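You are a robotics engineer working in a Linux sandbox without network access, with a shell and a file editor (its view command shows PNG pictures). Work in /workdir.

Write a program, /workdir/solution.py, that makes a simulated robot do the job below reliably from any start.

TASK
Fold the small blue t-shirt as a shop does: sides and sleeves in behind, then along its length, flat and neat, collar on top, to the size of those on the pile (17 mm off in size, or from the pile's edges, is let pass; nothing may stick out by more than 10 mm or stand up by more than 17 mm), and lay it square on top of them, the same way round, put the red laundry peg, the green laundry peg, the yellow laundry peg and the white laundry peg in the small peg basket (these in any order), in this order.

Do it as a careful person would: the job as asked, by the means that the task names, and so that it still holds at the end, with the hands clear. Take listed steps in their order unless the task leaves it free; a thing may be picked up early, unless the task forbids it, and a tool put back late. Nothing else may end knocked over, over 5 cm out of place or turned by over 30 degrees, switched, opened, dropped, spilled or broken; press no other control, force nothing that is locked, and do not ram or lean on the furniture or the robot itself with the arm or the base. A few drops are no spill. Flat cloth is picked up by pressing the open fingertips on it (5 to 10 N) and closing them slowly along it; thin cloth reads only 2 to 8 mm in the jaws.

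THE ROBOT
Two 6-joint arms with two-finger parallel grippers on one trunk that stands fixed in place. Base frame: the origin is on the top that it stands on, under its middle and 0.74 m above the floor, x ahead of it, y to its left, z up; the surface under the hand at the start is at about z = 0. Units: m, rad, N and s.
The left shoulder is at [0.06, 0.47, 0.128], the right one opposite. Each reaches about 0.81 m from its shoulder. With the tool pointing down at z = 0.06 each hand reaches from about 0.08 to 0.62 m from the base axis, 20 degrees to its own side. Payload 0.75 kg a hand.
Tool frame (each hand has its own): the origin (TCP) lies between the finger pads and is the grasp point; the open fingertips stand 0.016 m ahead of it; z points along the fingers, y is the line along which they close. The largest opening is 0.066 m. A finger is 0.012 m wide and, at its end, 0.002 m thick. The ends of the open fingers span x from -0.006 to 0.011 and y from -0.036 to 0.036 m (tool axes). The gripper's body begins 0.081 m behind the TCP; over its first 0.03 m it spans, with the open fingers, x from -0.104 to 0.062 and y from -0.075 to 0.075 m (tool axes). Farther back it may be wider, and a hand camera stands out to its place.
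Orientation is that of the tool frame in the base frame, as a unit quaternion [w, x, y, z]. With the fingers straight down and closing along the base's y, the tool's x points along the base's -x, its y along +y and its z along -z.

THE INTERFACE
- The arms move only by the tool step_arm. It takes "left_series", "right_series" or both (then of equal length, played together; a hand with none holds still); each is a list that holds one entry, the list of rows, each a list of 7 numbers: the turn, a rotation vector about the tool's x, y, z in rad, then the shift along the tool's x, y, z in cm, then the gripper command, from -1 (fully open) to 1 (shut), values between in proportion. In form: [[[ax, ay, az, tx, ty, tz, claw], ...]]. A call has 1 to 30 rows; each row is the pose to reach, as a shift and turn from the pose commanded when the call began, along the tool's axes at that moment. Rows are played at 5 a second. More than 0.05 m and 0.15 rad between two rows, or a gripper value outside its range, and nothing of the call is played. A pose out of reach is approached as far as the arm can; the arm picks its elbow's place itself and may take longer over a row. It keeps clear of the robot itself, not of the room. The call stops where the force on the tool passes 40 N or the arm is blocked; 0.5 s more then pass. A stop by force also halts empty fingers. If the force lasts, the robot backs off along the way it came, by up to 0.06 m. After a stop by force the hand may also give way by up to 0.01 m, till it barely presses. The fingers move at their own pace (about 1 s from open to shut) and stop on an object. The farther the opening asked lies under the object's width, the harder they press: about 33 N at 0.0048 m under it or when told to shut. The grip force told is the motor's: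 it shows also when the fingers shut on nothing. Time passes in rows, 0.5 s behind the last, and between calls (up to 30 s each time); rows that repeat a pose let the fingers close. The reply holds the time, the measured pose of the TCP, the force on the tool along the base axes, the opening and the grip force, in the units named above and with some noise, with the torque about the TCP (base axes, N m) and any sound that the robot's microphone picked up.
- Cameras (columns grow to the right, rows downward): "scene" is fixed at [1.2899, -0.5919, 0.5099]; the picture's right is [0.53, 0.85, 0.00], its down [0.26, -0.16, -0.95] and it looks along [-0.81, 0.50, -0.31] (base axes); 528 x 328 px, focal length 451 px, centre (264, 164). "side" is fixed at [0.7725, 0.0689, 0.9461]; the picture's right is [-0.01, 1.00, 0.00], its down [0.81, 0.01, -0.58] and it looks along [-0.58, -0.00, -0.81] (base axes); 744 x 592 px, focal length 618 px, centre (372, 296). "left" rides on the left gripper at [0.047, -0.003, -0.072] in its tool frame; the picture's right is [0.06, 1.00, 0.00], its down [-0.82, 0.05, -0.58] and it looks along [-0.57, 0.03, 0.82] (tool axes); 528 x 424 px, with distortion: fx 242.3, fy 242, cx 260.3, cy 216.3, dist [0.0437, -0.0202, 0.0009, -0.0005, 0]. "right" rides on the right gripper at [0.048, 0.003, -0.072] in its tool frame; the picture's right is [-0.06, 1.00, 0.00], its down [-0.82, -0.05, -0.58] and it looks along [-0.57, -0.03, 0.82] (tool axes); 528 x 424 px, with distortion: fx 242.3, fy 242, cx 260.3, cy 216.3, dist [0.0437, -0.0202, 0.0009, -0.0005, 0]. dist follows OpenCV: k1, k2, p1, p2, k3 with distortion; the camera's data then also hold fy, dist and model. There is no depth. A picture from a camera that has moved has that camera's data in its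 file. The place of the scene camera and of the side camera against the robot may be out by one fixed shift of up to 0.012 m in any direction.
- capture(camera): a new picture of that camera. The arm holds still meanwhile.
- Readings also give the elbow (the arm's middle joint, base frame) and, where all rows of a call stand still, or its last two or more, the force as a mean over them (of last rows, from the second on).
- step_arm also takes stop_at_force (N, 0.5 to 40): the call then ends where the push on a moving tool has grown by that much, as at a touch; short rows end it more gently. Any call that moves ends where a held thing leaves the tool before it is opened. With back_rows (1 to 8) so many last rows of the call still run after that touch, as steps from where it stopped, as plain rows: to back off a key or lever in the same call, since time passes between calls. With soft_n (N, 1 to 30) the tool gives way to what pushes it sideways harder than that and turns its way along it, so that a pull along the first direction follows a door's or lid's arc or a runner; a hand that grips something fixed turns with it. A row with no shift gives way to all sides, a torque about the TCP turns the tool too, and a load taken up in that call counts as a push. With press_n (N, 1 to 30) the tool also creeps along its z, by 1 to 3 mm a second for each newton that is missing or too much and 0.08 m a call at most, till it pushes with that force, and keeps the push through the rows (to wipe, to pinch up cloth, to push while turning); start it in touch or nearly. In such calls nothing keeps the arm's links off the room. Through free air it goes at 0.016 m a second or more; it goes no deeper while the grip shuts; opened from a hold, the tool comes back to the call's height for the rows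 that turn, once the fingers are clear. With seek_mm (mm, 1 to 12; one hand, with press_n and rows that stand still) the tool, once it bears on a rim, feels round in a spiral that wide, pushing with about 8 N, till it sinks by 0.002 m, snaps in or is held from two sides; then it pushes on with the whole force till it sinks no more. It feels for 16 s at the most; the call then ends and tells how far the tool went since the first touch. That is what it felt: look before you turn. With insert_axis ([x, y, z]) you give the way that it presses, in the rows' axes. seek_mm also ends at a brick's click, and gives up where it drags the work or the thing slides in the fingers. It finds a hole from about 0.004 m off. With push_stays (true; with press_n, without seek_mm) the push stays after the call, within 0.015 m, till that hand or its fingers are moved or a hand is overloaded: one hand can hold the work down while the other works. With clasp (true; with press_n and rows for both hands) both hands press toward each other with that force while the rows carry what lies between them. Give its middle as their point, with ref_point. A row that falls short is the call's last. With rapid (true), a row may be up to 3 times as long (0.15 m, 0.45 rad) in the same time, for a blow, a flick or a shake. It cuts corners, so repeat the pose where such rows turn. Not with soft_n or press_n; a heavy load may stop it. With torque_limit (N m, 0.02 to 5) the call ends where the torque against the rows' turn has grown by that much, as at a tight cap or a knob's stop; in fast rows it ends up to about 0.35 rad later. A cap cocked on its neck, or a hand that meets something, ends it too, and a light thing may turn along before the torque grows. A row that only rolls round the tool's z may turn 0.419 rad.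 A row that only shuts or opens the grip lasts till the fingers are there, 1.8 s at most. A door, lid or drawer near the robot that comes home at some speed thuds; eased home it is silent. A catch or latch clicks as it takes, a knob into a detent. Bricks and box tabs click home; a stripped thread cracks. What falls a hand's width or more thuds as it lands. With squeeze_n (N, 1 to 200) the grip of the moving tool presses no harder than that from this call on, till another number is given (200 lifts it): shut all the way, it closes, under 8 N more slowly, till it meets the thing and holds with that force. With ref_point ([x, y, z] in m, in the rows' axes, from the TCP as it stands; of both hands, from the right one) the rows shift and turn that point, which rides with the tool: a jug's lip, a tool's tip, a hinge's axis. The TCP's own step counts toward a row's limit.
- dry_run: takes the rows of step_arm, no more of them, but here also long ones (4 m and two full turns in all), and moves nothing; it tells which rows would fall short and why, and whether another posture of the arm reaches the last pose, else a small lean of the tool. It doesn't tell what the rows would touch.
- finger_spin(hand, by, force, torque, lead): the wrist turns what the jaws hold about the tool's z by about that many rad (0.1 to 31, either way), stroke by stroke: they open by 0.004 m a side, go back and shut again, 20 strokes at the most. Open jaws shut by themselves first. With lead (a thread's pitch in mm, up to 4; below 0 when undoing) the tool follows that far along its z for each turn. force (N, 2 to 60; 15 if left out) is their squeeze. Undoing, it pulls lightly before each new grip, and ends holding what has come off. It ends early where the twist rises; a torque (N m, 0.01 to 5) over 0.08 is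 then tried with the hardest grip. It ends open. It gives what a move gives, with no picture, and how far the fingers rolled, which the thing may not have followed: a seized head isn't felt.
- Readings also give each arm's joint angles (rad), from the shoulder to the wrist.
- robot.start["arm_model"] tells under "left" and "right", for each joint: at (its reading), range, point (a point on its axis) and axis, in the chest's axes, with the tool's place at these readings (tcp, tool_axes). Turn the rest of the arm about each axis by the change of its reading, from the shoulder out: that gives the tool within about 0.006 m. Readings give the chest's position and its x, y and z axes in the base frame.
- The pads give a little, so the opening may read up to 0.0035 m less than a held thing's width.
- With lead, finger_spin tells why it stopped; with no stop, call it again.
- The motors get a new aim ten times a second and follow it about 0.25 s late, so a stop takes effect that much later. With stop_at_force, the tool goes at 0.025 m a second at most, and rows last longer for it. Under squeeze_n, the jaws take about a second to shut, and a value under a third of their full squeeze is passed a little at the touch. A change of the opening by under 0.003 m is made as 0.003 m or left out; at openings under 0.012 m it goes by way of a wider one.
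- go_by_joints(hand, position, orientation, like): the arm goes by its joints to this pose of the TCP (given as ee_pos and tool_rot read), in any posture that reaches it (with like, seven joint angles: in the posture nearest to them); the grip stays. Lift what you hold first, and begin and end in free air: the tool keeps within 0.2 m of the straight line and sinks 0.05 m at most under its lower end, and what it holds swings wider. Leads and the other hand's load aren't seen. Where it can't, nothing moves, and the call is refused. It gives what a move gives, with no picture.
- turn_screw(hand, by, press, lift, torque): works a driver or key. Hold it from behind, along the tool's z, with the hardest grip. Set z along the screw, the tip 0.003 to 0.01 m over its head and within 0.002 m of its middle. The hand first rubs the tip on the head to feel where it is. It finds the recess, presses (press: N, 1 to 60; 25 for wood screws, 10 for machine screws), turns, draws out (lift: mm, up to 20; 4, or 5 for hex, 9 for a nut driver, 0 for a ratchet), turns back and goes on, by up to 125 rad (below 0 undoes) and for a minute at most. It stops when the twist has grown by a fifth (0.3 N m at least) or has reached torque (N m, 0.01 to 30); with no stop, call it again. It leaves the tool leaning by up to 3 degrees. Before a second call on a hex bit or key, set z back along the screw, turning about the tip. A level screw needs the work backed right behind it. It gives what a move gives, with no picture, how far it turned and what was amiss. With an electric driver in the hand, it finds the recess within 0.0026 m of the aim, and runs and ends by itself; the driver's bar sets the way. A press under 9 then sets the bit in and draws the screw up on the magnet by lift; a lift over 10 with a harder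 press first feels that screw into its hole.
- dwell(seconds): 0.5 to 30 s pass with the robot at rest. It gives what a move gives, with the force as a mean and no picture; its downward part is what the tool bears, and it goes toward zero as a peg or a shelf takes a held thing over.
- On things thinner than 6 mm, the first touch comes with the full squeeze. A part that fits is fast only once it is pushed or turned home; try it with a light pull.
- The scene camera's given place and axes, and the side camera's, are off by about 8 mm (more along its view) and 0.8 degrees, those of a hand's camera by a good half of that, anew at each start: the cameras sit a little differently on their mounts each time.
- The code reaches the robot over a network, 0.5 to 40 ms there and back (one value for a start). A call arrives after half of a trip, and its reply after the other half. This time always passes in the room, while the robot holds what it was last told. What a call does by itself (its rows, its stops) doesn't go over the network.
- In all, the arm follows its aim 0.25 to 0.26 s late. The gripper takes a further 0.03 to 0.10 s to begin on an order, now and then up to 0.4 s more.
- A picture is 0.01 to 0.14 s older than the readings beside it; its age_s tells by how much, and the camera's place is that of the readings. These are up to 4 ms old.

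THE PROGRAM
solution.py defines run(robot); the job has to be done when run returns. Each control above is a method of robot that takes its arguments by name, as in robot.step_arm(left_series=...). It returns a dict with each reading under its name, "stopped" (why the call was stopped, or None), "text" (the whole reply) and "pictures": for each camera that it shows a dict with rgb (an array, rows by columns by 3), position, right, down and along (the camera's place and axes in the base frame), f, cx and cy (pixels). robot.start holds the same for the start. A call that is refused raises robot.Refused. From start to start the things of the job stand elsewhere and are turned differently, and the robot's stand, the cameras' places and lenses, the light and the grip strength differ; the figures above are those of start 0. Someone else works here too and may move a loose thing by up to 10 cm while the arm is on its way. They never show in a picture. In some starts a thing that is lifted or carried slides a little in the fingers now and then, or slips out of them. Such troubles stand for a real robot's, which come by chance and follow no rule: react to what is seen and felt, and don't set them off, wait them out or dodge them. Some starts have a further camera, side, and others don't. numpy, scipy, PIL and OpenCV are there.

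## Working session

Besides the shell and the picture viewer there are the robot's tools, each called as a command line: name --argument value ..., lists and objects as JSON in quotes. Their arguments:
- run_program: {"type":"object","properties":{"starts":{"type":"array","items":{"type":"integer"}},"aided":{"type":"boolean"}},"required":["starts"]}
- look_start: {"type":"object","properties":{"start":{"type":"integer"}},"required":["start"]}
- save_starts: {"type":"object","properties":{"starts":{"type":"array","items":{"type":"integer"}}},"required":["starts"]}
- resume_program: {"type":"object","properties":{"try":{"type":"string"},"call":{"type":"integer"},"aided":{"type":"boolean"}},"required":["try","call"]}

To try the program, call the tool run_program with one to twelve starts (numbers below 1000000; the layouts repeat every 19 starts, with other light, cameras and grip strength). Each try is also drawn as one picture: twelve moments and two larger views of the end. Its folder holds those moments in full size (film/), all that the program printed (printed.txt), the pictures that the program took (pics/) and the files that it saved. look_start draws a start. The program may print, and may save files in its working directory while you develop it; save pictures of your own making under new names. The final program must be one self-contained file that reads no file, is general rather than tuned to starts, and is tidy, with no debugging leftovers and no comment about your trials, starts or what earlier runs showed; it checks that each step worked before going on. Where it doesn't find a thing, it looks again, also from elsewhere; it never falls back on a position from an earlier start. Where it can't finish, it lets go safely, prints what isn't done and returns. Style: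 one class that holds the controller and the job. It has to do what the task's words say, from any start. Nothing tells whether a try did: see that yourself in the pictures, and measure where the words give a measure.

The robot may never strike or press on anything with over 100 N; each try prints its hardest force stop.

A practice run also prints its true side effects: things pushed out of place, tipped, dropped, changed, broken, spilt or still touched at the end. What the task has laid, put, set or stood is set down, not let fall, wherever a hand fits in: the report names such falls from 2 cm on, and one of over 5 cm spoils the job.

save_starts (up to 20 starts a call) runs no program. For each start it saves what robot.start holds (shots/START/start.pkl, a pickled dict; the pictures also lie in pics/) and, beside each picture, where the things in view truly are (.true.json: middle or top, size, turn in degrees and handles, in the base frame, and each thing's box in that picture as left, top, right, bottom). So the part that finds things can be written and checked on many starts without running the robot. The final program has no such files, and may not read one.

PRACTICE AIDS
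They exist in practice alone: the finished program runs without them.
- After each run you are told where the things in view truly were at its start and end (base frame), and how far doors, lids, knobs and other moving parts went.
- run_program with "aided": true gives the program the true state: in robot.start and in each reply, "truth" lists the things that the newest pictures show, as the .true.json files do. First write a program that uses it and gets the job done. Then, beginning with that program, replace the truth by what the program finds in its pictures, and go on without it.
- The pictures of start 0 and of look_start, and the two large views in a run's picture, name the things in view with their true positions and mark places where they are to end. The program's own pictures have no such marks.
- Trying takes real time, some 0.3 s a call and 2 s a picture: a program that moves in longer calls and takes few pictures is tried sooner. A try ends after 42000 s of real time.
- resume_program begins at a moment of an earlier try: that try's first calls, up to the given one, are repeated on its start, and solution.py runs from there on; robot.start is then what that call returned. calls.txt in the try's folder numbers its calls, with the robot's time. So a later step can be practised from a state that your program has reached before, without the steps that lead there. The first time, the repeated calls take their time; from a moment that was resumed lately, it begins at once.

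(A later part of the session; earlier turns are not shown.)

```bash
cd /workdir; cat dev/parts/c_ctl.py
```

```text
class ShirtFolder:
    """Drives the two arms and does the job with them."""

    def __init__(self, robot):
        self.robot = robot
        self.reading = dict(robot.start)
        self.errors = {h: np.zeros(12) for h in HANDS}
        self.friction = {h: FRICTION for h in HANDS}
        self.sag = {h: SAG for h in HANDS}
        self.opening = {h: self.width(h) for h in HANDS}
        self.sent, self.aim, self.trim, self.joints, self.slack = {}, {}, {}, {}, {}
        self.gains, self.clear, self.stowed, self.deeper = {}, {}, [], 0
        self.front = self.table = self.middle_y = self.collar = None
        self.pile = self.pile_home = self.basket = self.basket_home = None
        self.stacked = False
        for hand in HANDS:
            self.resync(hand)

    # ------------------------------------------------------------- readings

    def call(self, name, **arguments):
        try:
            reply = getattr(self.robot, name)(**arguments)
        except self.robot.Refused as refusal:
            raise Hitch(f"{name} was refused ({refusal})") from refusal
        self.reading.update(reply)
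        return reply

    def read_pose(self, hand):
        w, x, y, z = self.reading[hand + "_tool_rot"]
        rot = Rot.from_quat([x, y, z, w])
        return self.reading[hand + "_ee_pos"] + FINGERTIP * rot.apply(UP), rot

    def pose(self, hand):
        """Where the fingertips truly are, as far as the calibration tells."""
        return offset_pose(hand, *self.read_pose(hand), self.errors[hand][:6])

    def width(self, hand):
        return self.reading[hand + "_gripper_width"]

    def load(self, hand):
        return self.reading[hand + "_ft_force"][2]

    def holds(self, hand):
        return self.opening[hand] == 0 and self.width(hand) > 0.00025

    def check_grip(self, *hands):
        if not all(self.holds(h) for h in hands):
            raise Hitch("the fingers are empty")

    def resync(self, hand):
        """Command the pose that the hand has, so that later rows start from a known one."""
        self.sent[hand], self.aim[hand] = self.read_pose(hand), self.pose(hand)
        self.joints[hand] = joints_of(hand, *self.aim[hand])[0]
        self.trim[hand], self.slack[hand] = np.zeros(6), np.zeros(6)
        with suppress(Hitch):
            self.call("go_by_joints", hand=hand, position=list(self.reading[hand + "_ee_pos"]),
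                      orientation=list(self.reading[hand + "_tool_rot"]), like=list(self.reading[hand + "_joint angles"]))

    # --------------------------------------------------------------- motion

    def follow(self, *steps, speed=0.036, hold=0, trimmed=False, **options):
        """Play steps, each {hand: (position, rotation, opening)}; what is None or left out stays.
        A step may also give its own "speed", its least number of "rows", and "ramp" for fingers
        that move along with it. With `trimmed`, the misses noted by `note_miss` are made up for."""
        hands = [h for h in HANDS if any(h in step for step in steps)]
        scale = 3 if options.get("rapid") else 1
        rows = [{h: (*self.aim[h], self.opening[h]) for h in hands}]
        for step in steps:
            rows += rows_to(rows[-1], step, step.get("speed", speed), 0.11 * scale)
        for h in hands:
            self.trim[h] *= trimmed
            self.aim[h] = rows[-1][h][:2]
        commands = [{h: self.sent[h] for h in hands}]
        for row in rows[1:] + rows[-1:] * hold:
            commands += split(commands[-1], {h: (*self.command_for(h, *row[h][:2]), row[h][2]) for h in hands}, scale)
        del commands[0]
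        while commands:
            far = [any((self.sent[h][1].inv() * row[h][1]).magnitude() > 2.6 for h in hands) for row in commands[:30]]
            count = (far + [True]).index(True)
            self.send(commands[:count], options)
            del commands[:count]

    def send(self, commands, options):
        series = {h: [] for h in commands[0]}
        for row in commands:
            for h, (to, turned, opening) in row.items():
                p, rot = self.sent[h]
                shift = rot.inv().apply(to - FINGERTIP * turned.apply(UP) - p) + FINGERTIP * UP
                series[h].append([*(rot.inv() * turned).as_rotvec().tolist(), *(100 * shift).tolist(), claw(opening)])
        reply = self.call("step_arm", **{h + "_series": [rows] for h, rows in series.items()}, **options)
        for h, (to, turned, opening) in commands[-1].items():
            self.sent[h], self.opening[h] = (to, turned), opening
        if reply["stopped"] or "out of reach" in reply["text"]:
            short = max(np.linalg.norm(self.sent[h][0] - self.read_pose(h)[0]) for h in series)
            aims = dict(self.aim)
            for h in series:
                self.resync(h)
            if reply["stopped"] or short > 0.03:
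                self.opening.update({h: 0 if self.reading[h + "_gripper_force"] > 5 else self.width(h) for h in series})
                raise Hitch(f"the move ended early ({reply['stopped'] or 'out of reach'})")
            self.aim = aims

    def command_for(self, hand, p, rot):
        """The command that brings the hand to a pose despite joint offsets, sag and friction."""
        p, rot = p + self.trim[hand][:3], Rot.from_rotvec(self.trim[hand][3:]) * rot
        q, limit = joints_of(hand, p, rot)[0], self.friction[hand]
        self.slack[hand] = np.clip(self.slack[hand] + 3 * (q - self.joints[hand]), -limit, limit)
        self.joints[hand] = q
        return offset_pose(hand, p, rot, self.slack[hand] + self.sag[hand] - self.errors[hand][:6])

    def note_miss(self, hands):
        """Note by how much each hand has missed its aim, for the trimmed moves that follow."""
        for h in hands:
            (p, rot), (now, turned) = self.aim[h], self.pose(h)
            miss = np.r_[p - now, (rot * turned.inv()).as_rotvec()]
            self.trim[h] = np.clip(self.trim[h] + miss, *np.outer([-1, 1], [0.02] * 3 + [0.05] * 3))

    def moved(self, hands, shift, opening=None):
        """A step that shifts hands from where they are aimed."""
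        return {h: (self.aim[h][0] + shift, None, opening) for h in hands}

    def travel(self, goals, hold=1):
        """Take empty hands quickly through free air, rising first where they are low."""
        rises = {h: (at(self.aim[h][0] - 0.05 * self.aim[h][1].apply(UP), 0.12),) for h in goals if self.aim[h][0][2] < 0.085}
        self.follow(*([rises] if rises else []), goals, speed=0.07, hold=hold, rapid=True)

    def touch_down(self, poses, opening, force):
        """Set the open fingertips on the table at these poses, pressing with about this force."""
        self.travel({h: (p + 0.03 * UP - rot.apply(0.065 * UP), rot, opening) for h, (p, rot) in poses.items()}, hold=0)
        self.follow({h: (p + 0.03 * UP,) for h, (p, _) in poses.items()}, speed=0.025, hold=1)
        self.note_miss(poses)
        free = {h: self.load(h) for h in poses}
        self.follow(self.moved(poses, -0.03 * UP), speed=0.015, trimmed=True)
        for _ in range(3):
            lack = {h: force - (self.load(h) - free[h]) for h in poses}
            if max(lack.values()) < 0.4 * force:
                break
            self.follow({h: (self.aim[h][0] - UP * np.clip(lack[h] / STIFFNESS, 0, 0.004),) for h in poses}, trimmed=True)

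    def pinch(self, grips, opening=0.034):
        """Pinch up the cloth at {hand: (position, rotation, side)}. With a side, the finger
        opposite it stays on the spot and the other sweeps the cloth's edge in from that side."""
        sweeps = {}
        for h, (_, rot, side) in grips.items():
            line = rot.apply([0, 1, 0])
            sweeps[h] = line * np.sign(line[:2] @ side) / 2
        self.touch_down({h: (p + sweeps[h] * opening, rot) for h, (p, rot, _) in grips.items()}, opening, 8)
        spots = {h: self.aim[h][0] - sweeps[h] * opening for h in grips}
        rows = 4 if any(map(np.any, sweeps.values())) else 1
        self.follow({**{h: (spots[h] + sweeps[h] * 0.013, None, 0.013) for h in grips}, "rows": rows, "ramp": True},
                    {h: (spots[h] + sweeps[h] * 0.004, None, 0) for h in grips},
                    {**{h: (spots[h] + 0.004 * UP,) for h in grips}, "rows": 2},
                    {**{h: (at(spots[h], max(0.012, grips[h][0][2] + 0.005)),) for h in grips}, "rows": 2}, trimmed=True)
        self.deeper = 0 if all(map(self.holds, grips)) else min(self.deeper + 0.008, 0.016)
        self.check_grip(*grips)

    def release(self, hands, away):
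        """Let go of cloth that trails from the fingers, and draw them back from it."""
        self.follow(self.moved(hands, 0.004 * UP, 0.018), {**self.moved(hands, at(0.022 * away, 0.024)), "rows": 2},
                    self.moved(hands, at(0.028 * away, 0.09)), trimmed=True)

    def let_go(self):
        """Bring what the hands hold back over the table, set it down and lift them clear."""
        full = [h for h in HANDS if self.holds(h)]
        if any(self.aim[h][0][0] > self.front - 0.03 for h in full):
            with suppress(Hitch):
                self.follow({h: easy_pose(h, np.clip(self.aim[h][0], (0, -1, 0.1), (0.2, 1, 0.2))) for h in full})
        high = [h for h in full if self.holds(h) and self.aim[h][0][2] > 0.02]
        if high:
            with suppress(Hitch):
                self.follow({h: easy_pose(h, at(self.aim[h][0], min(self.aim[h][0][2], 0.1)), *attitude(self.aim[h][1])) for h in high})
                self.follow({h: (at(self.aim[h][0], 0.01),) for h in high}, speed=0.01, stop_at_force=15)
        with suppress(Hitch):
            self.follow({h: (self.aim[h][0] + 0.003 * UP, None, max(self.opening[h], self.width(h) + 0.016)) for h in HANDS},
                        {h: (at(self.aim[h][0], max(self.aim[h][0][2], 0.1)),) for h in HANDS})

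    def attempt(self, step, *arguments, tries=4, afresh=False):
        """Do a step, and again if it goes wrong; if it is spoilt, only where it begins afresh."""
        for left in reversed(range(tries)):
            try:
                return step(*arguments)
            except Hitch as hitch:
                print(f"{step.__name__}: {hitch}")
                self.let_go()
                if not left or isinstance(hitch, Spoilt) and not afresh:
                    raise

    # -------------------------------------------------------------- looking

    def capture(self, hand):
        picture = self.call("capture", camera=hand)["pictures"][hand]
        p, rot = self.read_pose(hand)
        axes = np.stack([picture[k] for k in ("right", "down", "along")], 1)
        view = {k: picture[k] for k in ("rgb", "f", "fy", "cx", "cy", "dist")}
        view.update(hand=hand, joints=joints_of(hand, p, rot)[0], lens=rot.inv().apply(picture["position"] - p),
                    mount=rot.inv().as_matrix() @ axes)
        return view

    def placed(self, view):
        """The view with its camera put where the calibration has it."""
        e = self.errors[view["hand"]]
        p, rot = pose_of(view["hand"], view["joints"] + e[:6])
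        return dict(view, position=p + rot.apply(view["lens"] + e[6:9]), clear=self.clear[view["hand"]],
                    axes=(rot * Rot.from_rotvec(e[9:])).as_matrix() @ view["mount"])

    def look(self, hand):
        return balanced(self.placed(self.capture(hand)), self.gains[hand])

    def survey(self):
        """Views of the table from both hands, high above it."""
        self.travel({h: viewpoint(h, *OVERLOOK) for h in HANDS}, hold=2)
        return [self.look(h) for h in HANDS]

    def peek(self, hand, spot, height, yaw=None):
        """A view of one spot from close above it."""
        yaw = bearing(hand, spot) if yaw is None else yaw
        self.travel({hand: (*easy_pose(hand, at(spot - (0.3 * height - 0.02) * direction(yaw), height), yaw), FULL_OPENING)}, hold=2)
        return self.look(hand)

    def inspect(self, spot, z, offsets=((0.06, 0), (0, 0.06), (-0.06, 0), (0, -0.06))):
        """Views of a spot from several places close above it."""
        self.stand_by(RIGHT)
        views = []
        for offset in offsets:
            self.travel({LEFT: viewing_pose(LEFT, at(spot + offset, z), 0.36)}, hold=2)
            views.append(self.look(LEFT))
        return views

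    def stand_by(self, hand):
        self.travel({hand: viewpoint(hand, *STAND_BY)}, hold=0)

    def calibrate(self):
        """Find each arm's joint offsets, friction and camera mount from overlapping views of the table."""
        views, lags = [], {h: [] for h in HANDS}
        self.travel({h: viewpoint(h, *STAND_BY) for h in HANDS})
        for stop in TOUR:
            self.follow({h: viewpoint(h, *stop) for h in HANDS}, hold=2)
            for h in HANDS:
                views.append(self.capture(h))
                lags[h].append((self.slack[h] / self.friction[h], self.joints[h] - self.errors[h][:6] - views[-1]["joints"]))
        for h in HANDS:
            friction, sag = fit_lag(*np.array(lags[h]).transpose(1, 2, 0))
            self.friction[h], self.sag[h] = np.maximum(self.friction[h] + friction, 0.3 * FRICTION), self.sag[h] + sag
            self.clear[h] = clear_of_fingers([v for v in views if v["hand"] == h])
            self.gains[h] = colour_cast([self.placed(v) for v in views if v["hand"] == h])
        views = [balanced(self.placed(v), self.gains[v["hand"]]) for v in views]
        errors = np.zeros(24)
        for gate, scales in ((0.11, (40, 20, 10, 5, 3, 2, 2)), (0.04, (3, 2, 1.5, 1, 1, 1))):
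            pairs, rays = match_views([self.placed(v) for v in views], gate)
            if len(pairs) < 200:
                raise Hitch("the hand cameras show too little of the table")
            errors, misfit = fit_arms(views, pairs, rays, errors, scales)
            self.errors = dict(zip(HANDS, errors.reshape(2, 12)))
        if misfit > 2:
            raise Hitch("the views do not agree")
        self.aim = {h: self.pose(h) for h in HANDS}
        self.front = front_edge(mosaic([self.placed(v) for v in views], 0))
        self.table = (MAP_X[:, None] < self.front + 0.03) & (MAP_Y > -0.56)
```

```bash
cd /workdir; sed -n 1,300p dev/parts/d_job.py
```

```text
    # ------------------------------------------------------ basket and pegs

    def locate_basket(self):
        """Look at the basket where it was last seen, and search for it if it is not there."""
        for search in (self.basket is None, True):
            if search:
                views = self.survey() + [self.peek(RIGHT, spot, 0.28) for spot in (np.array([0.2, -0.25]), BASKET_PARK)]
                self.stand_by(LEFT)
                self.basket = find_basket(mosaic(views, BASKET_TOP), self.table)
            if self.basket is not None:
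                view = self.peek(RIGHT, self.basket, 0.24)
                middle = find_basket(mosaic([view], BASKET_TOP), near(self.basket, 0.03))
                if middle is not None:
                    self.basket = middle
                    return view
        raise Hitch("the basket is not in view")

    def move_basket(self, goal):
        """Carry the basket by its rim, just above the table and without turning it."""
        self.locate_basket()
        if goal is BASKET_PARK and self.basket_home is None:
            self.basket_home = self.basket
        outward = direction(20)
        rot = tool(110, -20 * outward)
        grip, place = (at(middle + 0.078 * outward, 0.028) for middle in (self.basket, goal))
        self.travel({RIGHT: (grip + at(0.03 * outward, 0.1), rot, 0.045)}, hold=0)
        self.follow({RIGHT: (grip,)}, {RIGHT: (None, None, 0)}, speed=0.025, hold=1)
        self.check_grip(RIGHT)
        self.note_miss([RIGHT])
        lift, lane = 0.014 * UP, at(BASKET_LANE + 0.078 * outward, 0.028)
        way = [lane] if (grip[0] - lane[0]) * (place[0] - lane[0]) < 0 else []
        self.follow(*({RIGHT: (p + lift, rot)} for p in (grip, *way, place)), speed=0.03, trimmed=True)
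        self.check_grip(RIGHT)
        self.follow({RIGHT: (place,), "rows": 2}, {RIGHT: (None, None, 0.04)},
                    {RIGHT: (place + at(0.02 * outward, 0.08),)}, trimmed=True)
        self.basket = goal
        self.locate_basket()
        if np.linalg.norm(self.basket - goal) > 0.025:
            raise Hitch("the basket is not where it should be")

    def return_basket(self):
        self.move_basket(self.basket_home)

    def locate_pegs(self, colours):
        """The pegs' places and headings, from more viewpoints until all are found."""
        views, pegs = self.survey(), {}
        self.stand_by(LEFT)
        for spot in (None, (0.35, -0.3), (0.3, -0.05), (0.1, -0.2), (0.38, -0.47)):
            if spot:
                views = [self.peek(RIGHT, np.array(spot), 0.28)]
            picture = mosaic(views, PEG_TOP)
            region = self.table & (MAP_Y < 0.25) & ~near((0, 0), 0.07) & ~grown(is_yellow(picture) & (MAP_Y > 0.15), 0.02)
            for colour in colours:
                pegs[colour] = pegs.get(colour) or find_peg(picture, colour, region)
            if all(pegs.values()):
                return pegs
        raise Hitch("not all pegs are in view")

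    def pick_peg(self, colour, spot, angle):
        """Take a peg that was last seen at a spot; tells its heading in the fingers."""
        own = bearing(RIGHT, spot)
        view = self.peek(RIGHT, spot, 0.13, own + wrap(angle - own, 180))
        found = find_peg(mosaic([view], PEG_TOP), colour, near(spot, 0.06))
        if not found:
            raise Hitch(f"the {colour} peg is no longer there")
        spot, angle = found
        p, rot = peg_pose(spot, angle)
        self.follow({RIGHT: (p + 0.03 * UP, rot, 0.036)}, hold=1)
        self.note_miss([RIGHT])
        self.follow({RIGHT: (p,), "speed": 0.015}, {RIGHT: (None, None, 0)}, {RIGHT: (p + 0.022 * UP,), "rows": 2}, trimmed=True)
        if not 0.006 < self.width(RIGHT) < 0.026:
            raise Hitch(f"the {colour} peg is not in the fingers")
        return angle

    def set_peg_down(self, held, spot, angle, floor, over):
        """Carry the held peg at the height `over` and lay it on a floor at a spot and heading."""
        p, rot = self.aim[RIGHT]
        place, turned = at(spot, p[2] - 0.02 + floor), turned_to(spot, rot, angle - held)
        self.follow({RIGHT: (at(p, over),)}, {RIGHT: (at(spot, over), turned)}, speed=0.04, hold=1)
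        self.check_grip(RIGHT)
        self.note_miss([RIGHT])
        self.follow({RIGHT: (place,), "speed": 0.02}, {RIGHT: (None,)}, {RIGHT: (None, None, self.width(RIGHT) + 0.012)},
                    {RIGHT: (at(spot, 0.09),)}, trimmed=True)

    def clear_pegs(self):
        """Lay the pegs aside that lie where the shirt is to be spread."""
        for _ in range(3):
            pegs = self.locate_pegs(PEG_COLOURS)
            in_the_way = [c for c in sorted(pegs, key=lambda c: pegs[c][0][1]) if bar(*pegs[c])[:, 1].max() > PEG_LIMIT]
            if not in_the_way:
                return
            for colour in in_the_way:
                place = free_place([bar(*peg) for c, peg in pegs.items() if c != colour], self.front)
                self.set_peg_down(self.pick_peg(colour, *pegs[colour]), *place, floor=0, over=0.028)
                pegs[colour] = place
        raise Hitch("pegs are still in the way")

    def stow_pegs(self):
        outside = [c for c in PEG_COLOURS if c not in self.stowed]
        pegs = self.locate_pegs(outside)
        self.locate_basket()
        for colour in outside:
            spot = self.basket + (0.024 * (list(PEG_COLOURS).index(colour) - 1.5), 0)
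            self.set_peg_down(self.pick_peg(colour, *pegs[colour]), spot, 90, floor=BASKET_FLOOR, over=0.07)
            picture = mosaic([self.locate_basket()], PEG_TOP + BASKET_FLOOR)
            if not find_peg(picture, colour, near(self.basket, 0.06), WICKER):
                raise Hitch(f"the {colour} peg is not in the basket")
            self.stowed.append(colour)

    def make_room(self):
        self.attempt(self.locate_pile)
        self.middle_y = min(0, corners(self.pile, PILE_SIZE)[:, 1].min() - 0.25)
        self.attempt(self.move_basket, BASKET_PARK)
        self.attempt(self.clear_pegs)

    # ------------------------------------------------------------- the pile

    def locate_pile(self):
        """Find the pile's frame: its first axis runs from the collar to the fold."""
        spot, angle = (np.array([0.3, 0.45]), 0) if self.pile is None else (self.pile[2], heading(self.pile[0]))
        z, test = (PILE_TOP + 0.013, is_blue) if self.stacked else (PILE_EDGE, is_yellow)
        for aside in (0, 0, -0.2, 0.3):
            mask = silhouette(self.inspect(spot, z, [(0.03, 0), (-0.03, 0)]), z, test, near(spot, 0.3))
            if area(mask) < 0.005:
                spot = spot + (0, aside)
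                continue
            middle = box_of(points_of(mask), angle)[0][2]
            if 0.03 < area(mask) < 0.06 and np.linalg.norm(middle - spot) < 0.045:
                self.pile = rectangle_of(points_of(mask), angle)[0]
                return
            spot = middle
        raise Hitch("the pile is not in full view")

    def push_pile(self, goal, way, steer):
        """Slide the pile toward a goal with the open fingertips against its side, just clear of the table."""
        frames, point = push_plan(self.pile, goal, way, steer)
        for aside in np.outer([0, -0.018, 0.018, -0.036, 0.036], rotated(way, 90)):
            options = [(hand, pushing_poses(hand, frames, point + aside, way, flip)) for hand in HANDS for flip in (0, 180)]
            hand, poses = max(options, key=lambda option: len(option[1]))
            if len(poses) > 2:
                break
        else:
            raise Hitch("the pile's side is out of reach")
        (start, rot), floor = poses[0], 0.002
        self.travel({h: (start + 0.11 * UP, rot, FULL_OPENING) if h == hand else viewpoint(h, *STAND_BY) for h in HANDS}, hold=0)
        if start[0] < self.front - 0.03:
            self.touch_down({hand: poses[0]}, FULL_OPENING, 7)
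            floor = min(self.pose(hand)[0][2] - start[2], 0.005)
        else:
            self.follow({hand: (start + 0.016 * UP,)}, hold=1)
            self.note_miss([hand])
        poses = [(p + (floor + PUSH_CLEARANCE) * UP, rot) for p, rot in poses]
        self.follow({hand: (poses[0][0] + 0.002 * UP,)}, trimmed=True)
        for share in (0.25, 0.5):
            self.follow({hand: (poses[0][0] + share * (poses[1][0] - poses[0][0]),), "rows": 2}, hold=1, trimmed=True)
            self.note_miss([hand])
        if self.pose(hand)[0][2] > poses[0][0][2] + 0.004:
            raise Hitch("the fingertips are too high to push the whole pile")
        self.pile = frames[len(poses) - 2]
        self.follow(*({hand: pose} for pose in poses[1:]), speed=0.016, hold=1, trimmed=True)
        back = -0.02 * way @ self.pile[:2]
        self.follow(self.moved([hand], at(back, 0.004)), self.moved([hand], at(1.5 * back, 0.11)), trimmed=True)

    def move_pile(self, goal, leeway, steer=0):
        """Push the pile till it is within `leeway` of a goal: along it, across it and in degrees."""
        for _ in range(12):
            miss = np.r_[local(goal, self.pile[2]), wrap(heading(self.pile[0]) - heading(goal[0]))]
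            off = abs(miss) > leeway
            if not off.any():
                return
            axis = int(off[1] or not off[0])
            self.push_pile(goal, -np.copysign(1, miss[axis]) * np.eye(2)[axis], axis * steer)
            self.locate_pile()
        raise Hitch("the pile does not come to its place")

    # ---------------------------------------------------- spreading the shirt

    def see_shirt(self, z=0.004):
        views = self.survey()
        mask = silhouette(views, z, is_blue, self.table & (MAP_X[:, None] > -0.1))
        if area(mask) < 0.01:
            views += [self.peek(h, np.array([0.25, 0.3 * SIDE[h]]), 0.3) for h in HANDS]
            mask = silhouette(views[2:], z, is_blue, self.table)
        if area(mask) < 0.01:
            raise Hitch("the shirt is not in view")
        return views, mask

    def grip_at(self, hand, spot, side, leeway, turn=0):
        """A grip for `pinch` that leaves the wrist room for a turn, or None where none fits."""
        fingers = spot + np.outer([-0.3, 1], 0.03 * side)
        if fingers[:, 0].max() > self.front - 0.004 or (abs(local(self.pile, fingers)) < PILE_SIZE / 2 + 0.015).all(1).any():
            return None
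        own = bearing(hand, spot)
        yaw = own + wrap(heading(side) + 90 - own + turn / 2, 180) - turn / 2
        pose = level_pose(hand, spot, yaw, leeway) or level_pose(hand, spot, yaw + 180, leeway)
        return pose and (*pose, side)

    def hold_at(self, spots, sides, turn):
        """Grips for both hands at two spots that lie side by side along y after a turn, or None."""
        order = np.argsort([-rotated(spot, turn)[1] for spot in spots])
        grips = {h: self.grip_at(h, spots[i], sides[i], 55, turn) for h, i in zip(HANDS, order)}
        return grips if abs(turn) < 105 and all(grips.values()) else None

    def end_hold(self, points):
        """A hold at the two ends of cloth that lies drawn out: grips, span and shift, or None."""
        frame, size = box_of(points, 90)
        tips, sides = np.array([tip_toward(points, way) for way in (frame[0], -frame[0])]).transpose(1, 0, 2)
        spots = tips - (BITE + self.deeper) * sides
        grips = size[0] > 0.38 and self.hold_at(spots, sides, wrap(90 - heading(spots[0] - spots[1])))
        return grips and (grips, min(np.linalg.norm(spots[0] - spots[1]) + 0.015, 0.465 - 2 * self.deeper), 0)

    def tips_hold(self, points):
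        """A hold on cloth that has been laid out doubled, at the tip that it hung from and at a free one."""
        first = tip_toward(points, direction(-125))
        for second in front_tips(points)[:6]:
            tips, sides = np.array([first, second]).transpose(1, 0, 2)
            spots = tips - (BITE + self.deeper) * sides
            span = np.linalg.norm(spots[0] - spots[1])
            grips = span > 0.25 and self.hold_at(spots, sides, wrap(90 - heading(spots[1] - spots[0])))
            if grips:
                return grips, np.clip(span + 0.01, 0.28, 0.44), 0
        return None

    def corner_holds(self, frame, misses, points, face_up):
        """The holds at the hem or at a side whose corners lie free, best first:
        whether the shirt would end print down, the hold's kind, and the hold."""
        options, middle, bite = [], on(frame, SHIRT_LENGTH / 2, 0), BITE + self.deeper
        for marks, tips, sides in free_corners(frame, misses, points):
            spots, line = tips - bite * sides, unit(tips[0] - tips[1])
            span = np.linalg.norm(marks[0] - marks[1]) - bite * (sides[0] - sides[1]) @ line
            for turn in wrap(np.array([90, -90]) - heading(line)):
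                grips, inward = self.hold_at(spots, sides, turn), rotated(middle - spots.mean(0), turn)
                if grips:
                    options.append(((inward[0] < 0) == face_up, "side" if marks[1, 0] else "hem", (grips, span, -inward[1]), abs(turn)))
        return [option[:3] for option in sorted(options, key=lambda option: (option[0], option[1], option[3]))]

    def fold_line_hold(self, frame, outs):
        """A hold on the fold line of one of these sides. Laid out by it, the shirt
        turns over, and that side comes to lie on what was its underside."""
        for out in sorted(outs, key=lambda v: -v[0]):
            spots, turn = on(frame, FOLD_GRIPS, np.zeros(2)) + np.outer(FOLD_LINES, out), -heading(out)
            grips = self.hold_at(spots, (0.5 * out, 0.5 * out), turn)
            if grips:
                grips = {h: (p, rot, np.zeros(2)) for h, (p, rot, _) in grips.items()}
                return grips, np.ptp(FOLD_GRIPS) + 0.004, -0.015 * rotated(frame[0], turn)[1]
        return None

    def lay_out(self, span, shift, end, top):
        """Lift the cloth by both grips, hang it beyond the table's front edge and draw it in over
        that edge, which smooths it. The grips end `span` apart at x = `end`, `shift` off the middle."""
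        left, right = (self.aim[h][0][:2] for h in HANDS)
        start, angle, y = (left + right) / 2, 90 + wrap(heading(left - right) - 90), max(self.middle_y + shift, -0.085)
        twist = {h: attitude(self.aim[h][1])[0] - angle for h in HANDS}

        def both(xy, z, lean=0, share=1):
            line = angle + share * (90 - angle)
            return {h: easy_pose(h, at(xy + SIDE[h] * span / 2 * direction(line), z), line + twist[h], (lean, 0)) for h in HANDS}

        hang, out = np.array([0.42, y]), np.array([self.front + 0.07, y])
        self.follow(*(both(start + f * (hang - start), z, 0, share)
                      for f, z, share in ((0.05, 0.12, 0.05), (0.3, 0.28, 0.4), (0.65, top - 0.03, 0.72), (1, top, 1))))
        self.check_grip(*HANDS)
        self.follow(both(out - (0.01, 0), top - 0.01), {**both(out, top - 0.03), "rows": 3}, both(out, 0.25), both(out, 0.10),
                    both(out - (0.09, 0), 0.04, 20), both((end + 0.045, y), 0.025, 28), both((end, y), 0.007, 33))
        self.check_grip(*HANDS)
        self.release(HANDS, np.array([-1.0, 0]))

    def hang_out(self, hand, grip):
        """Lift the cloth by one grip and lay it down at full length."""
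        self.stand_by(LEFT if hand == RIGHT else RIGHT)
        self.pinch({hand: grip})
        top, end = np.array([0.19, 0.10]), (0.385, -0.315) if hand == RIGHT else (0.30, -0.15)
        roll = wrap(attitude(grip[1])[0] - bearing(hand, grip[0]))
        way = [at(grip[0], 0.15), at((grip[0][:2] + top) / 2, 0.38), at(top, 0.51), at(top, 0.51),
               *(at(top + f * (end - top), z) for f, z in ((0.15, 0.44), (0.5, 0.24), (0.85, 0.05), (1, 0.012)))]
        self.follow(*({hand: easy_pose(hand, p, bearing(hand, p) + roll)} for p in way))
        self.check_grip(hand)
        self.release([hand], unit(end - top))

    def tip_hold(self, points, drawn_out):
        """A hand and its grip on one tip of the cloth, if possible on one that has not been held."""
        heaped = box_of(points, 90)[1][0] < 0.3
        tips = [] if heaped or drawn_out else front_tips(points)
        tips += [tip_toward(points, direction(turn + (-90 if heaped else 100))) for turn in (0, -30, 30, -60, 60, 180)]
        for hand in (RIGHT, LEFT):
            for tip, side in tips:
                grip = self.grip_at(hand, tip - (BITE + self.deeper) * side, side, 60)
                if grip:
                    return hand, grip
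        raise Hitch("no tip of the cloth is within reach")

    def next_hold(self, mask, face_up, history):
        """The kind of hold that brings the shirt on from how it lies, and the hold; None if it has to be hung anew."""
        points, options = points_of(mask), []
        if area(mask) > 0.075:
            frame, misses = fit_outline(mask, OUTLINE, BODY, self.front)
            flat = agreement(misses, BODY) > 0.84 and area(mask) > 0.128
            if flat or set(history[-2:]) - {"hem", "side"}:
                options = [(kind, hold) for down, kind, hold in self.corner_holds(frame, misses, points, face_up) if not (flat and down)]
            if flat:
```

```bash
cd /workdir; sed -n 300,600p dev/parts/d_job.py
```

```text
            if flat:
                options.insert(0 if face_up else len(options), ("fold", self.fold_line_hold(frame, (frame[1], -frame[1]))))
        if history[-1] == "tip":
            options.append(("ends", self.end_hold(points)))
        if history[-1] == "ends":
            options.append(("tips", self.tips_hold(points)))
        return next((option for option in options if option[1]), ("tip", None))

    def spread_shirt(self):
        """Work the shirt flat, till it lies print down with its first side folded in."""
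        history = [None]
        for _ in range(MOST_MOVES):
            views, mask = self.see_shirt()
            face_up = len(print_on(views, mask, 0.004)) > 60
            frame = half_folded(mask, self.front) if history[-1] == "fold" else None
            if frame is not None and not face_up:
                return
            hold = frame is not None and self.fold_line_hold(frame, [frame[1]])
            kind, hold = ("fold", hold) if hold else self.next_hold(mask, face_up, history)
            try:
                if kind == "tip":
                    self.hang_out(*self.tip_hold(points_of(mask), history[-1] == "tip"))
                elif kind == "fold":
                    self.pinch(hold[0], 0.052)
                    self.lay_out(*hold[1:], min(0.125, self.front - 0.355), 0.38)
                else:
                    self.pinch(hold[0])
                    self.lay_out(*hold[1:], 0.082, 0.39 if kind == "ends" else 0.46)
                history.append(kind)
            except Hitch as hitch:
                print(f"spread_shirt: {hitch}")
                self.let_go()
        raise Spoilt("the shirt does not come flat")

    # ------------------------------------------------------ folding the shirt

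    def fold_second_side(self):
        """Carry the hem corner and the sleeve of the open side over the back."""
        mask = self.see_shirt()[1]
        points, frame = points_of(mask), half_folded(mask, self.front, 1.4)
        if frame is None:
            raise Spoilt("the first side is not folded flat")
        self.collar, out, bite = frame[0], frame[1], BITE + self.deeper
        folded = local(frame, np.array([edge_toward(points, on(frame, s, 0), -out) for s in np.linspace(0.04, 0.36, 9)]))
        crease = np.polyfit(*folded.T, 1) + (np.diff(STRIP_WIDTHS)[0] / SHIRT_LENGTH, STRIP_WIDTHS[0] - FOLD_BULGE)
        hem = edge_toward(points, on(frame, 0.02, 0.13), -frame[0])
        sleeve = tip_toward(points[local(frame, points)[:, 0] > 0.28], out)[0]
        spots = sorted([edge_toward(points, hem + 0.016 * frame[0], out) - bite * out, sleeve - bite * out], key=lambda xy: -xy[1])
        grips = {h: self.grip_at(h, spot, out, 20) for h, spot in zip(HANDS, spots)}
        if not all(grips.values()):
            raise Spoilt("the open side is out of reach")
        self.pinch(grips)

        def swung(angle, lean, rise=0.0, slack=0.0):
            step = {}
            for h, spot in zip(HANDS, spots):
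                (s, t), (cos, sin) = local(frame, spot), direction(angle)
                radius = t - np.polyval(crease, s)
                p = at(spot + (radius * (cos - 1) + slack) * out, 0.008 + rise + 0.85 * radius * sin)
                step[h] = easy_pose(h, p, attitude(grips[h][1])[0], lean * out)
            return step

        self.follow(swung(30, 0, slack=-0.005), swung(60, 5, slack=-0.005), swung(90, 12), swung(120, 22),
                    swung(150, 32, 0.004, 0.005), swung(180, 38, 0.008, 0.008), speed=0.03, trimmed=True)
        self.check_grip(*HANDS)
        self.release(HANDS, -out)

    def see_strip(self):
        """The frame of the shirt with both sides folded in, and its points."""
        points = points_of(self.see_shirt(0.008)[1])
        frame, size = box_of(points, heading(self.collar))
        if not (0.39 < size[0] < 0.46 and abs(size[1] - STRIP_WIDTHS[0]) < 0.022):
            raise Spoilt("the sides are not folded in neatly")
        self.collar = frame[0]
        hem = np.median([edge_toward(points, on(frame, 0, t), -frame[0]) @ frame[0] for t in (-0.06, -0.04, 0.04, 0.06)])
        frame[2] += (hem - frame[2] @ frame[0]) * frame[0]
        return frame, points

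    def turn_strip(self):
        """Press on both ends of the half-folded shirt and slide it round till its hem lies at the mast."""
        goal = np.array([np.clip(self.front - 0.455, 0.054, 0.075), 0])
        for _ in range(4):
            frame, points = self.see_strip()
            turn = -heading(frame[0])
            if abs(turn) < 6 and (abs(frame[2] - goal) < (0.012, 0.018)).all():
                return frame
            spots = on(frame, TURN_GRIPS, np.zeros(2))
            hands = (RIGHT, LEFT) if frame[0][1] > 0 else (LEFT, RIGHT)
            grips = {h: self.grip_at(h, spot, 0.4 * frame[1], 40, turn) for h, spot in zip(hands, spots)}
            if not all(grips.values()):
                raise Spoilt("the folded shirt is out of reach")
            self.touch_down({h: grip[:2] for h, grip in grips.items()}, 0.024, 6)
            start, end = spots.mean(0), goal + (np.mean(TURN_GRIPS), 0)
            steps = []
            for f in np.linspace(0.1, 1, 10):
                middle = start + (end - start) * (min(1, 1.6 * f), f * f) + (0.02 * np.sin(np.pi * f) * abs(turn) / 90, 0)
                steps.append({h: easy_pose(h, at(middle + rotated(spot - start, f * turn), self.aim[h][0][2]), attitude(grips[h][1])[0] + f * turn)
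                              for h, spot in zip(hands, spots)})
            self.collar = direction(heading(frame[0]) + turn / 2)
            self.follow(*steps, speed=0.02, trimmed=True, press_n=4)
            self.collar = direction(0)
            self.follow(self.moved(HANDS, 0.09 * UP), trimmed=True)
            for h in HANDS:
                self.resync(h)
        raise Hitch("the shirt does not lie straight")

    def fold_length(self):
        """Carry the shoulders over onto the hem."""
        frame = self.attempt(self.turn_strip)
        angle = heading(frame[0])

        def both(s, z, lean=0, t=0.07):
            tip = Rot.from_rotvec(-lean * at(direction(angle + 90), 0), degrees=True)
            return {h: (at(on(frame, s, t * SIDE[h]), z), tip * tool(angle - 90 * SIDE[h], 28 * direction(angle - 90 * SIDE[h]))) for h in HANDS}

        held = min(SHOULDER_GRIP, self.front - 0.03 - frame[2][0])
        self.travel(both(0.33, 0.2, t=0.13), hold=0)
        self.pinch({h: (p, rot, np.zeros(2)) for h, (p, rot) in both(held, 0).items()}, 0.036)
        pulled = held + np.clip(self.front - 0.368, 0.098, 0.116) - frame[2][0]
        end = pulled - 2 * held + 2 * (SHIRT_LENGTH - PILE_SIZE[0]) - LENGTH_SLACK
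        last = np.interp(on(frame, end, 0)[0], (0.09, 0.11, 0.16), (18, 25, 38))
        arc = ((0.065, 0.08, 0.4), (0.22, 0.12, 0.65), (0.475, 0.13, 0.9), (0.755, 0.10, 1), (0.91, 0.06, 1), (1, 0.028, 1))
        self.follow({**both(pulled, 0.035, 8), "speed": 0.025}, *(both(pulled + f * (end - pulled), z, share * last) for f, z, share in arc),
                    speed=0.03, trimmed=True)
        self.check_grip(*HANDS)
        self.follow(self.moved(HANDS, 0.002 * UP, 0.022), {**both(end - 0.022, 0.05, last, 0.082), "rows": 2},
                    both(end - 0.022, 0.12, last, 0.12), both(0.16, 0.22, 10, 0.2), trimmed=True)
        self.collar = -frame[0]

    def see_packet(self, spot, floor=0.0):
        """Look closely at the folded shirt, which lies at the height `floor`."""
        views = self.inspect(spot, floor + 0.02)
        mask = silhouette(views, floor + 0.015, is_blue, near(spot, 0.22))
        if area(mask) < 0.02:
            raise Spoilt("the folded shirt is not where it was laid")
        packet = measure_packet(views, mask, floor, heading(-self.collar))
        if (abs(packet.size - PILE_SIZE) > 0.025).any():
            raise Spoilt("the folded shirt is not of the pile's size")
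        self.collar = -packet.frame[0]
        return packet

    def smooth(self, spot, floor=0.0):
        """Press down what stands up on the folded shirt, and tell how it lies then."""
        packet = self.see_packet(spot, floor)
        for _ in range(3):
            heights, limit = packet.heights.copy(), min(np.nanmedian(packet.heights) + 0.011, floor + 0.034)
            if np.nanmax(heights) < limit:
                break
            for _ in range(3):
                if np.nanmax(heights) > limit:
                    bump = points_of(largest(heights > np.nanmax(heights) - 0.002)).mean(0)
                    self.touch_down({LEFT: easy_pose(LEFT, at(bump, floor + 0.012), heading(packet.frame[0]) - 90)}, 0.024, 8)
                    self.follow({LEFT: (None,)}, hold=2, trimmed=True)
                    self.follow(self.moved([LEFT], 0.07 * UP), trimmed=True)
                    heights[near(bump, 0.035)] = np.nan
            packet = self.see_packet(packet.frame[2], floor)
        return packet

    # ----------------------------------------------------- stacking the shirt

    def fetch_pile(self, packet):
        """Push the pile round in front of the folded shirt, where both hands reach it."""
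        self.locate_pile()
        if self.pile_home is None:
            self.pile_home = self.pile
        nearest = on(packet.frame, packet.size[0] / 2, 0)[0] + PILE_SIZE[0] / 2 + 0.02
        x = np.clip(self.front - 0.075, nearest, nearest + 0.01)
        if self.pile[2][1] > 0.1:
            self.move_pile(frame_of((x + 0.004, 0.235), 0), (0.016, 0.03, 12))
        self.move_pile(frame_of((x, packet.frame[2][1]), 0), (0.03, 0.014, 6), steer=5)

    def return_pile(self):
        """Push the pile back to where it stood, but clear of the arm's foot.
        It comes in from the front, as no hand gets behind it there."""
        if self.pile_home is None:
            return
        middle, angle = self.pile_home[2], heading(self.pile_home[0])
        foot = SHOULDER[LEFT][:2]
        room = np.linalg.norm(np.maximum(abs(local(self.pile_home, foot)) - PILE_SIZE / 2, 0)) - FOOT_RADIUS
        home = frame_of(middle + np.clip(0.025 - room, 0, 0.015) * unit(middle - foot), angle)
        self.locate_pile()
        if self.pile[2][1] < 0.15:
            self.move_pile(frame_of((self.pile[2][0] - 0.03, 0.18), 0), (0.15, 0.035, 10), steer=18)
            self.move_pile(frame_of((self.pile[2][0], 0.26), 0), (0.15, 0.03, 10))
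        lane = np.clip(middle[0] + 0.03, 0.345, 0.365)
        for y in (max(middle[1] - 0.05, 0.44), 0.28, 0.44):
            if self.pile[2][0] > 0.385:
                self.move_pile(frame_of((lane, y), 0), (0.15, 0.03, 12), steer=25)
        if self.pile[2][1] < middle[1] - 0.12:
            self.move_pile(frame_of((lane, middle[1] - 0.07), 0), (0.15, 0.03, 12), steer=15)
        self.move_pile(frame_of(on(home, 0.015, 0), angle), (0.15, 0.012, 20))
        self.move_pile(home, (0.016, 0.016, 12))

    def lay_on_pile(self, packet):
        """Scoop up both sides of the folded shirt near its fold, and draw it up onto the pile.
        The inner fingers pin the layers while the outer ones sweep in under them."""
        frame, size = packet.frame, packet.size

        def jaws(frame, opening, z, shut=False):
            lean = min(SCOOP_LEAN, np.degrees(np.arcsin(min(SCOOP_PIN / opening, 1)))) if z < 0.01 else SCOOP_LEAN
            (wide, high), step = opening / 2 * direction(lean), {}
            for h in HANDS:
                p = at(on(frame, size[0] / 2 - SCOOP_INSET, SIDE[h] * (size[1] / 2 - SCOOP + wide)), z + high + felt.get(h, 0))
                step[h] = (p, tool(heading(frame[0]), -lean * SIDE[h] * frame[1]), 0 if shut else opening)
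            return step

        felt = {}
        self.touch_down({h: pose[:2] for h, pose in jaws(frame, 0.05, 0).items()}, 0.05, 8)
        felt = {h: self.aim[h][0][2] - pose[0][2] for h, pose in jaws(frame, 0.05, 0).items()}
        self.follow(*({**jaws(frame, opening, 0), "rows": 2, "ramp": True} for opening in (0.038, 0.028, 0.02, 0.014)),
                    jaws(frame, 0.008, 0.001, True), {**jaws(frame, 0.008, 0.02, True), "rows": 2}, trimmed=True)
        self.check_grip(*HANDS)
        felt, goal = {}, frame_of(on(self.pile, DRAG_LAG, 0), heading(self.pile[0]) - DRAG_SKEW)
        shares, heights = zip((0, 0.07), (0.12, 0.105), (0.3, 0.115), (0.5, 0.115), (0.7, 0.10), (0.85, 0.08), (0.95, 0.068))
        way = steady_turn(frame, goal[2] - frame[2], wrap(heading(goal[0]) - heading(frame[0])), shares)
        self.follow(*(jaws(f, 0.008, z, True) for f, z in zip(way, heights)), speed=0.018, hold=1, trimmed=True)
        self.check_grip(*HANDS)
        self.note_miss(HANDS)
        z = PILE_TOP + 0.012
        self.follow({**jaws(goal, 0.008, z, True), "rows": 3}, jaws(goal, 0.016, z), {**jaws(goal, 0.064, z), "rows": 5, "ramp": True}, trimmed=True)
        self.follow({h: (self.aim[h][0] + at(0.02 * SIDE[h] * goal[1], 0.09),) for h in HANDS}, trimmed=True)
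        self.collar = -goal[0]

    def stack_shirt(self, packet):
        self.attempt(self.fetch_pile, packet)
        self.attempt(lambda: self.lay_on_pile(self.see_packet(packet.frame[2])), tries=2)
        faults = faults_of(self.smooth(self.pile[2], PILE_TOP), self.pile)
        if faults:
            raise Spoilt(faults)
        self.stacked = True

    def clear_pile(self):
        """Take off the pile what lies on it of the shirt."""
        points = points_of(self.see_shirt(PILE_TOP)[1])
        above = points[(abs(local(self.pile, points)) < PILE_SIZE / 2 - 0.025).all(1)]
        if len(above):
            spot = above[np.argmin(np.linalg.norm(above - above.mean(0), axis=1))]
            self.hang_out(RIGHT, (*easy_pose(RIGHT, at(spot, PILE_TOP + 0.004)), np.zeros(2)))

    def fold_and_stack(self):
        """One round, from however the shirt lies till it lies neatly on the pile."""
        if self.pile_home is not None and self.pile[2][1] < self.pile_home[2][1] - 0.04:
            self.attempt(self.clear_pile)
            self.attempt(self.return_pile)
        self.spread_shirt()
        self.attempt(self.fold_second_side)
        self.attempt(self.fold_length)
        packet = self.smooth(np.array([0.18, 0]))
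        faults = faults_of(packet)
        if faults:
            raise Spoilt(faults)
        self.stack_shirt(packet)

    def do_job(self):
        try:
            self.attempt(self.calibrate, tries=2)
            self.make_room()
        except Hitch:
            print("Not done: the table is not cleared, the shirt is not folded, and the pegs are not in the basket.")
            return
        steps = [("the shirt does not lie neatly folded on the pile", self.fold_and_stack, MOST_ROUNDS),
                 ("the pile is not back in its place", self.return_pile, 4),
                 ("the basket is not back in its place", self.return_basket, 4),
                 ("not all pegs are in the basket", self.stow_pegs, 6)]
        for failure, step, tries in steps:
            try:
                self.attempt(step, tries=tries, afresh=True)
            except Hitch:
                print(f"Not done: {failure}.")
        with suppress(Hitch):
            self.travel({h: viewpoint(h, *STAND_BY) for h in HANDS})


def run(robot):
    ShirtFolder(robot).do_job()
```

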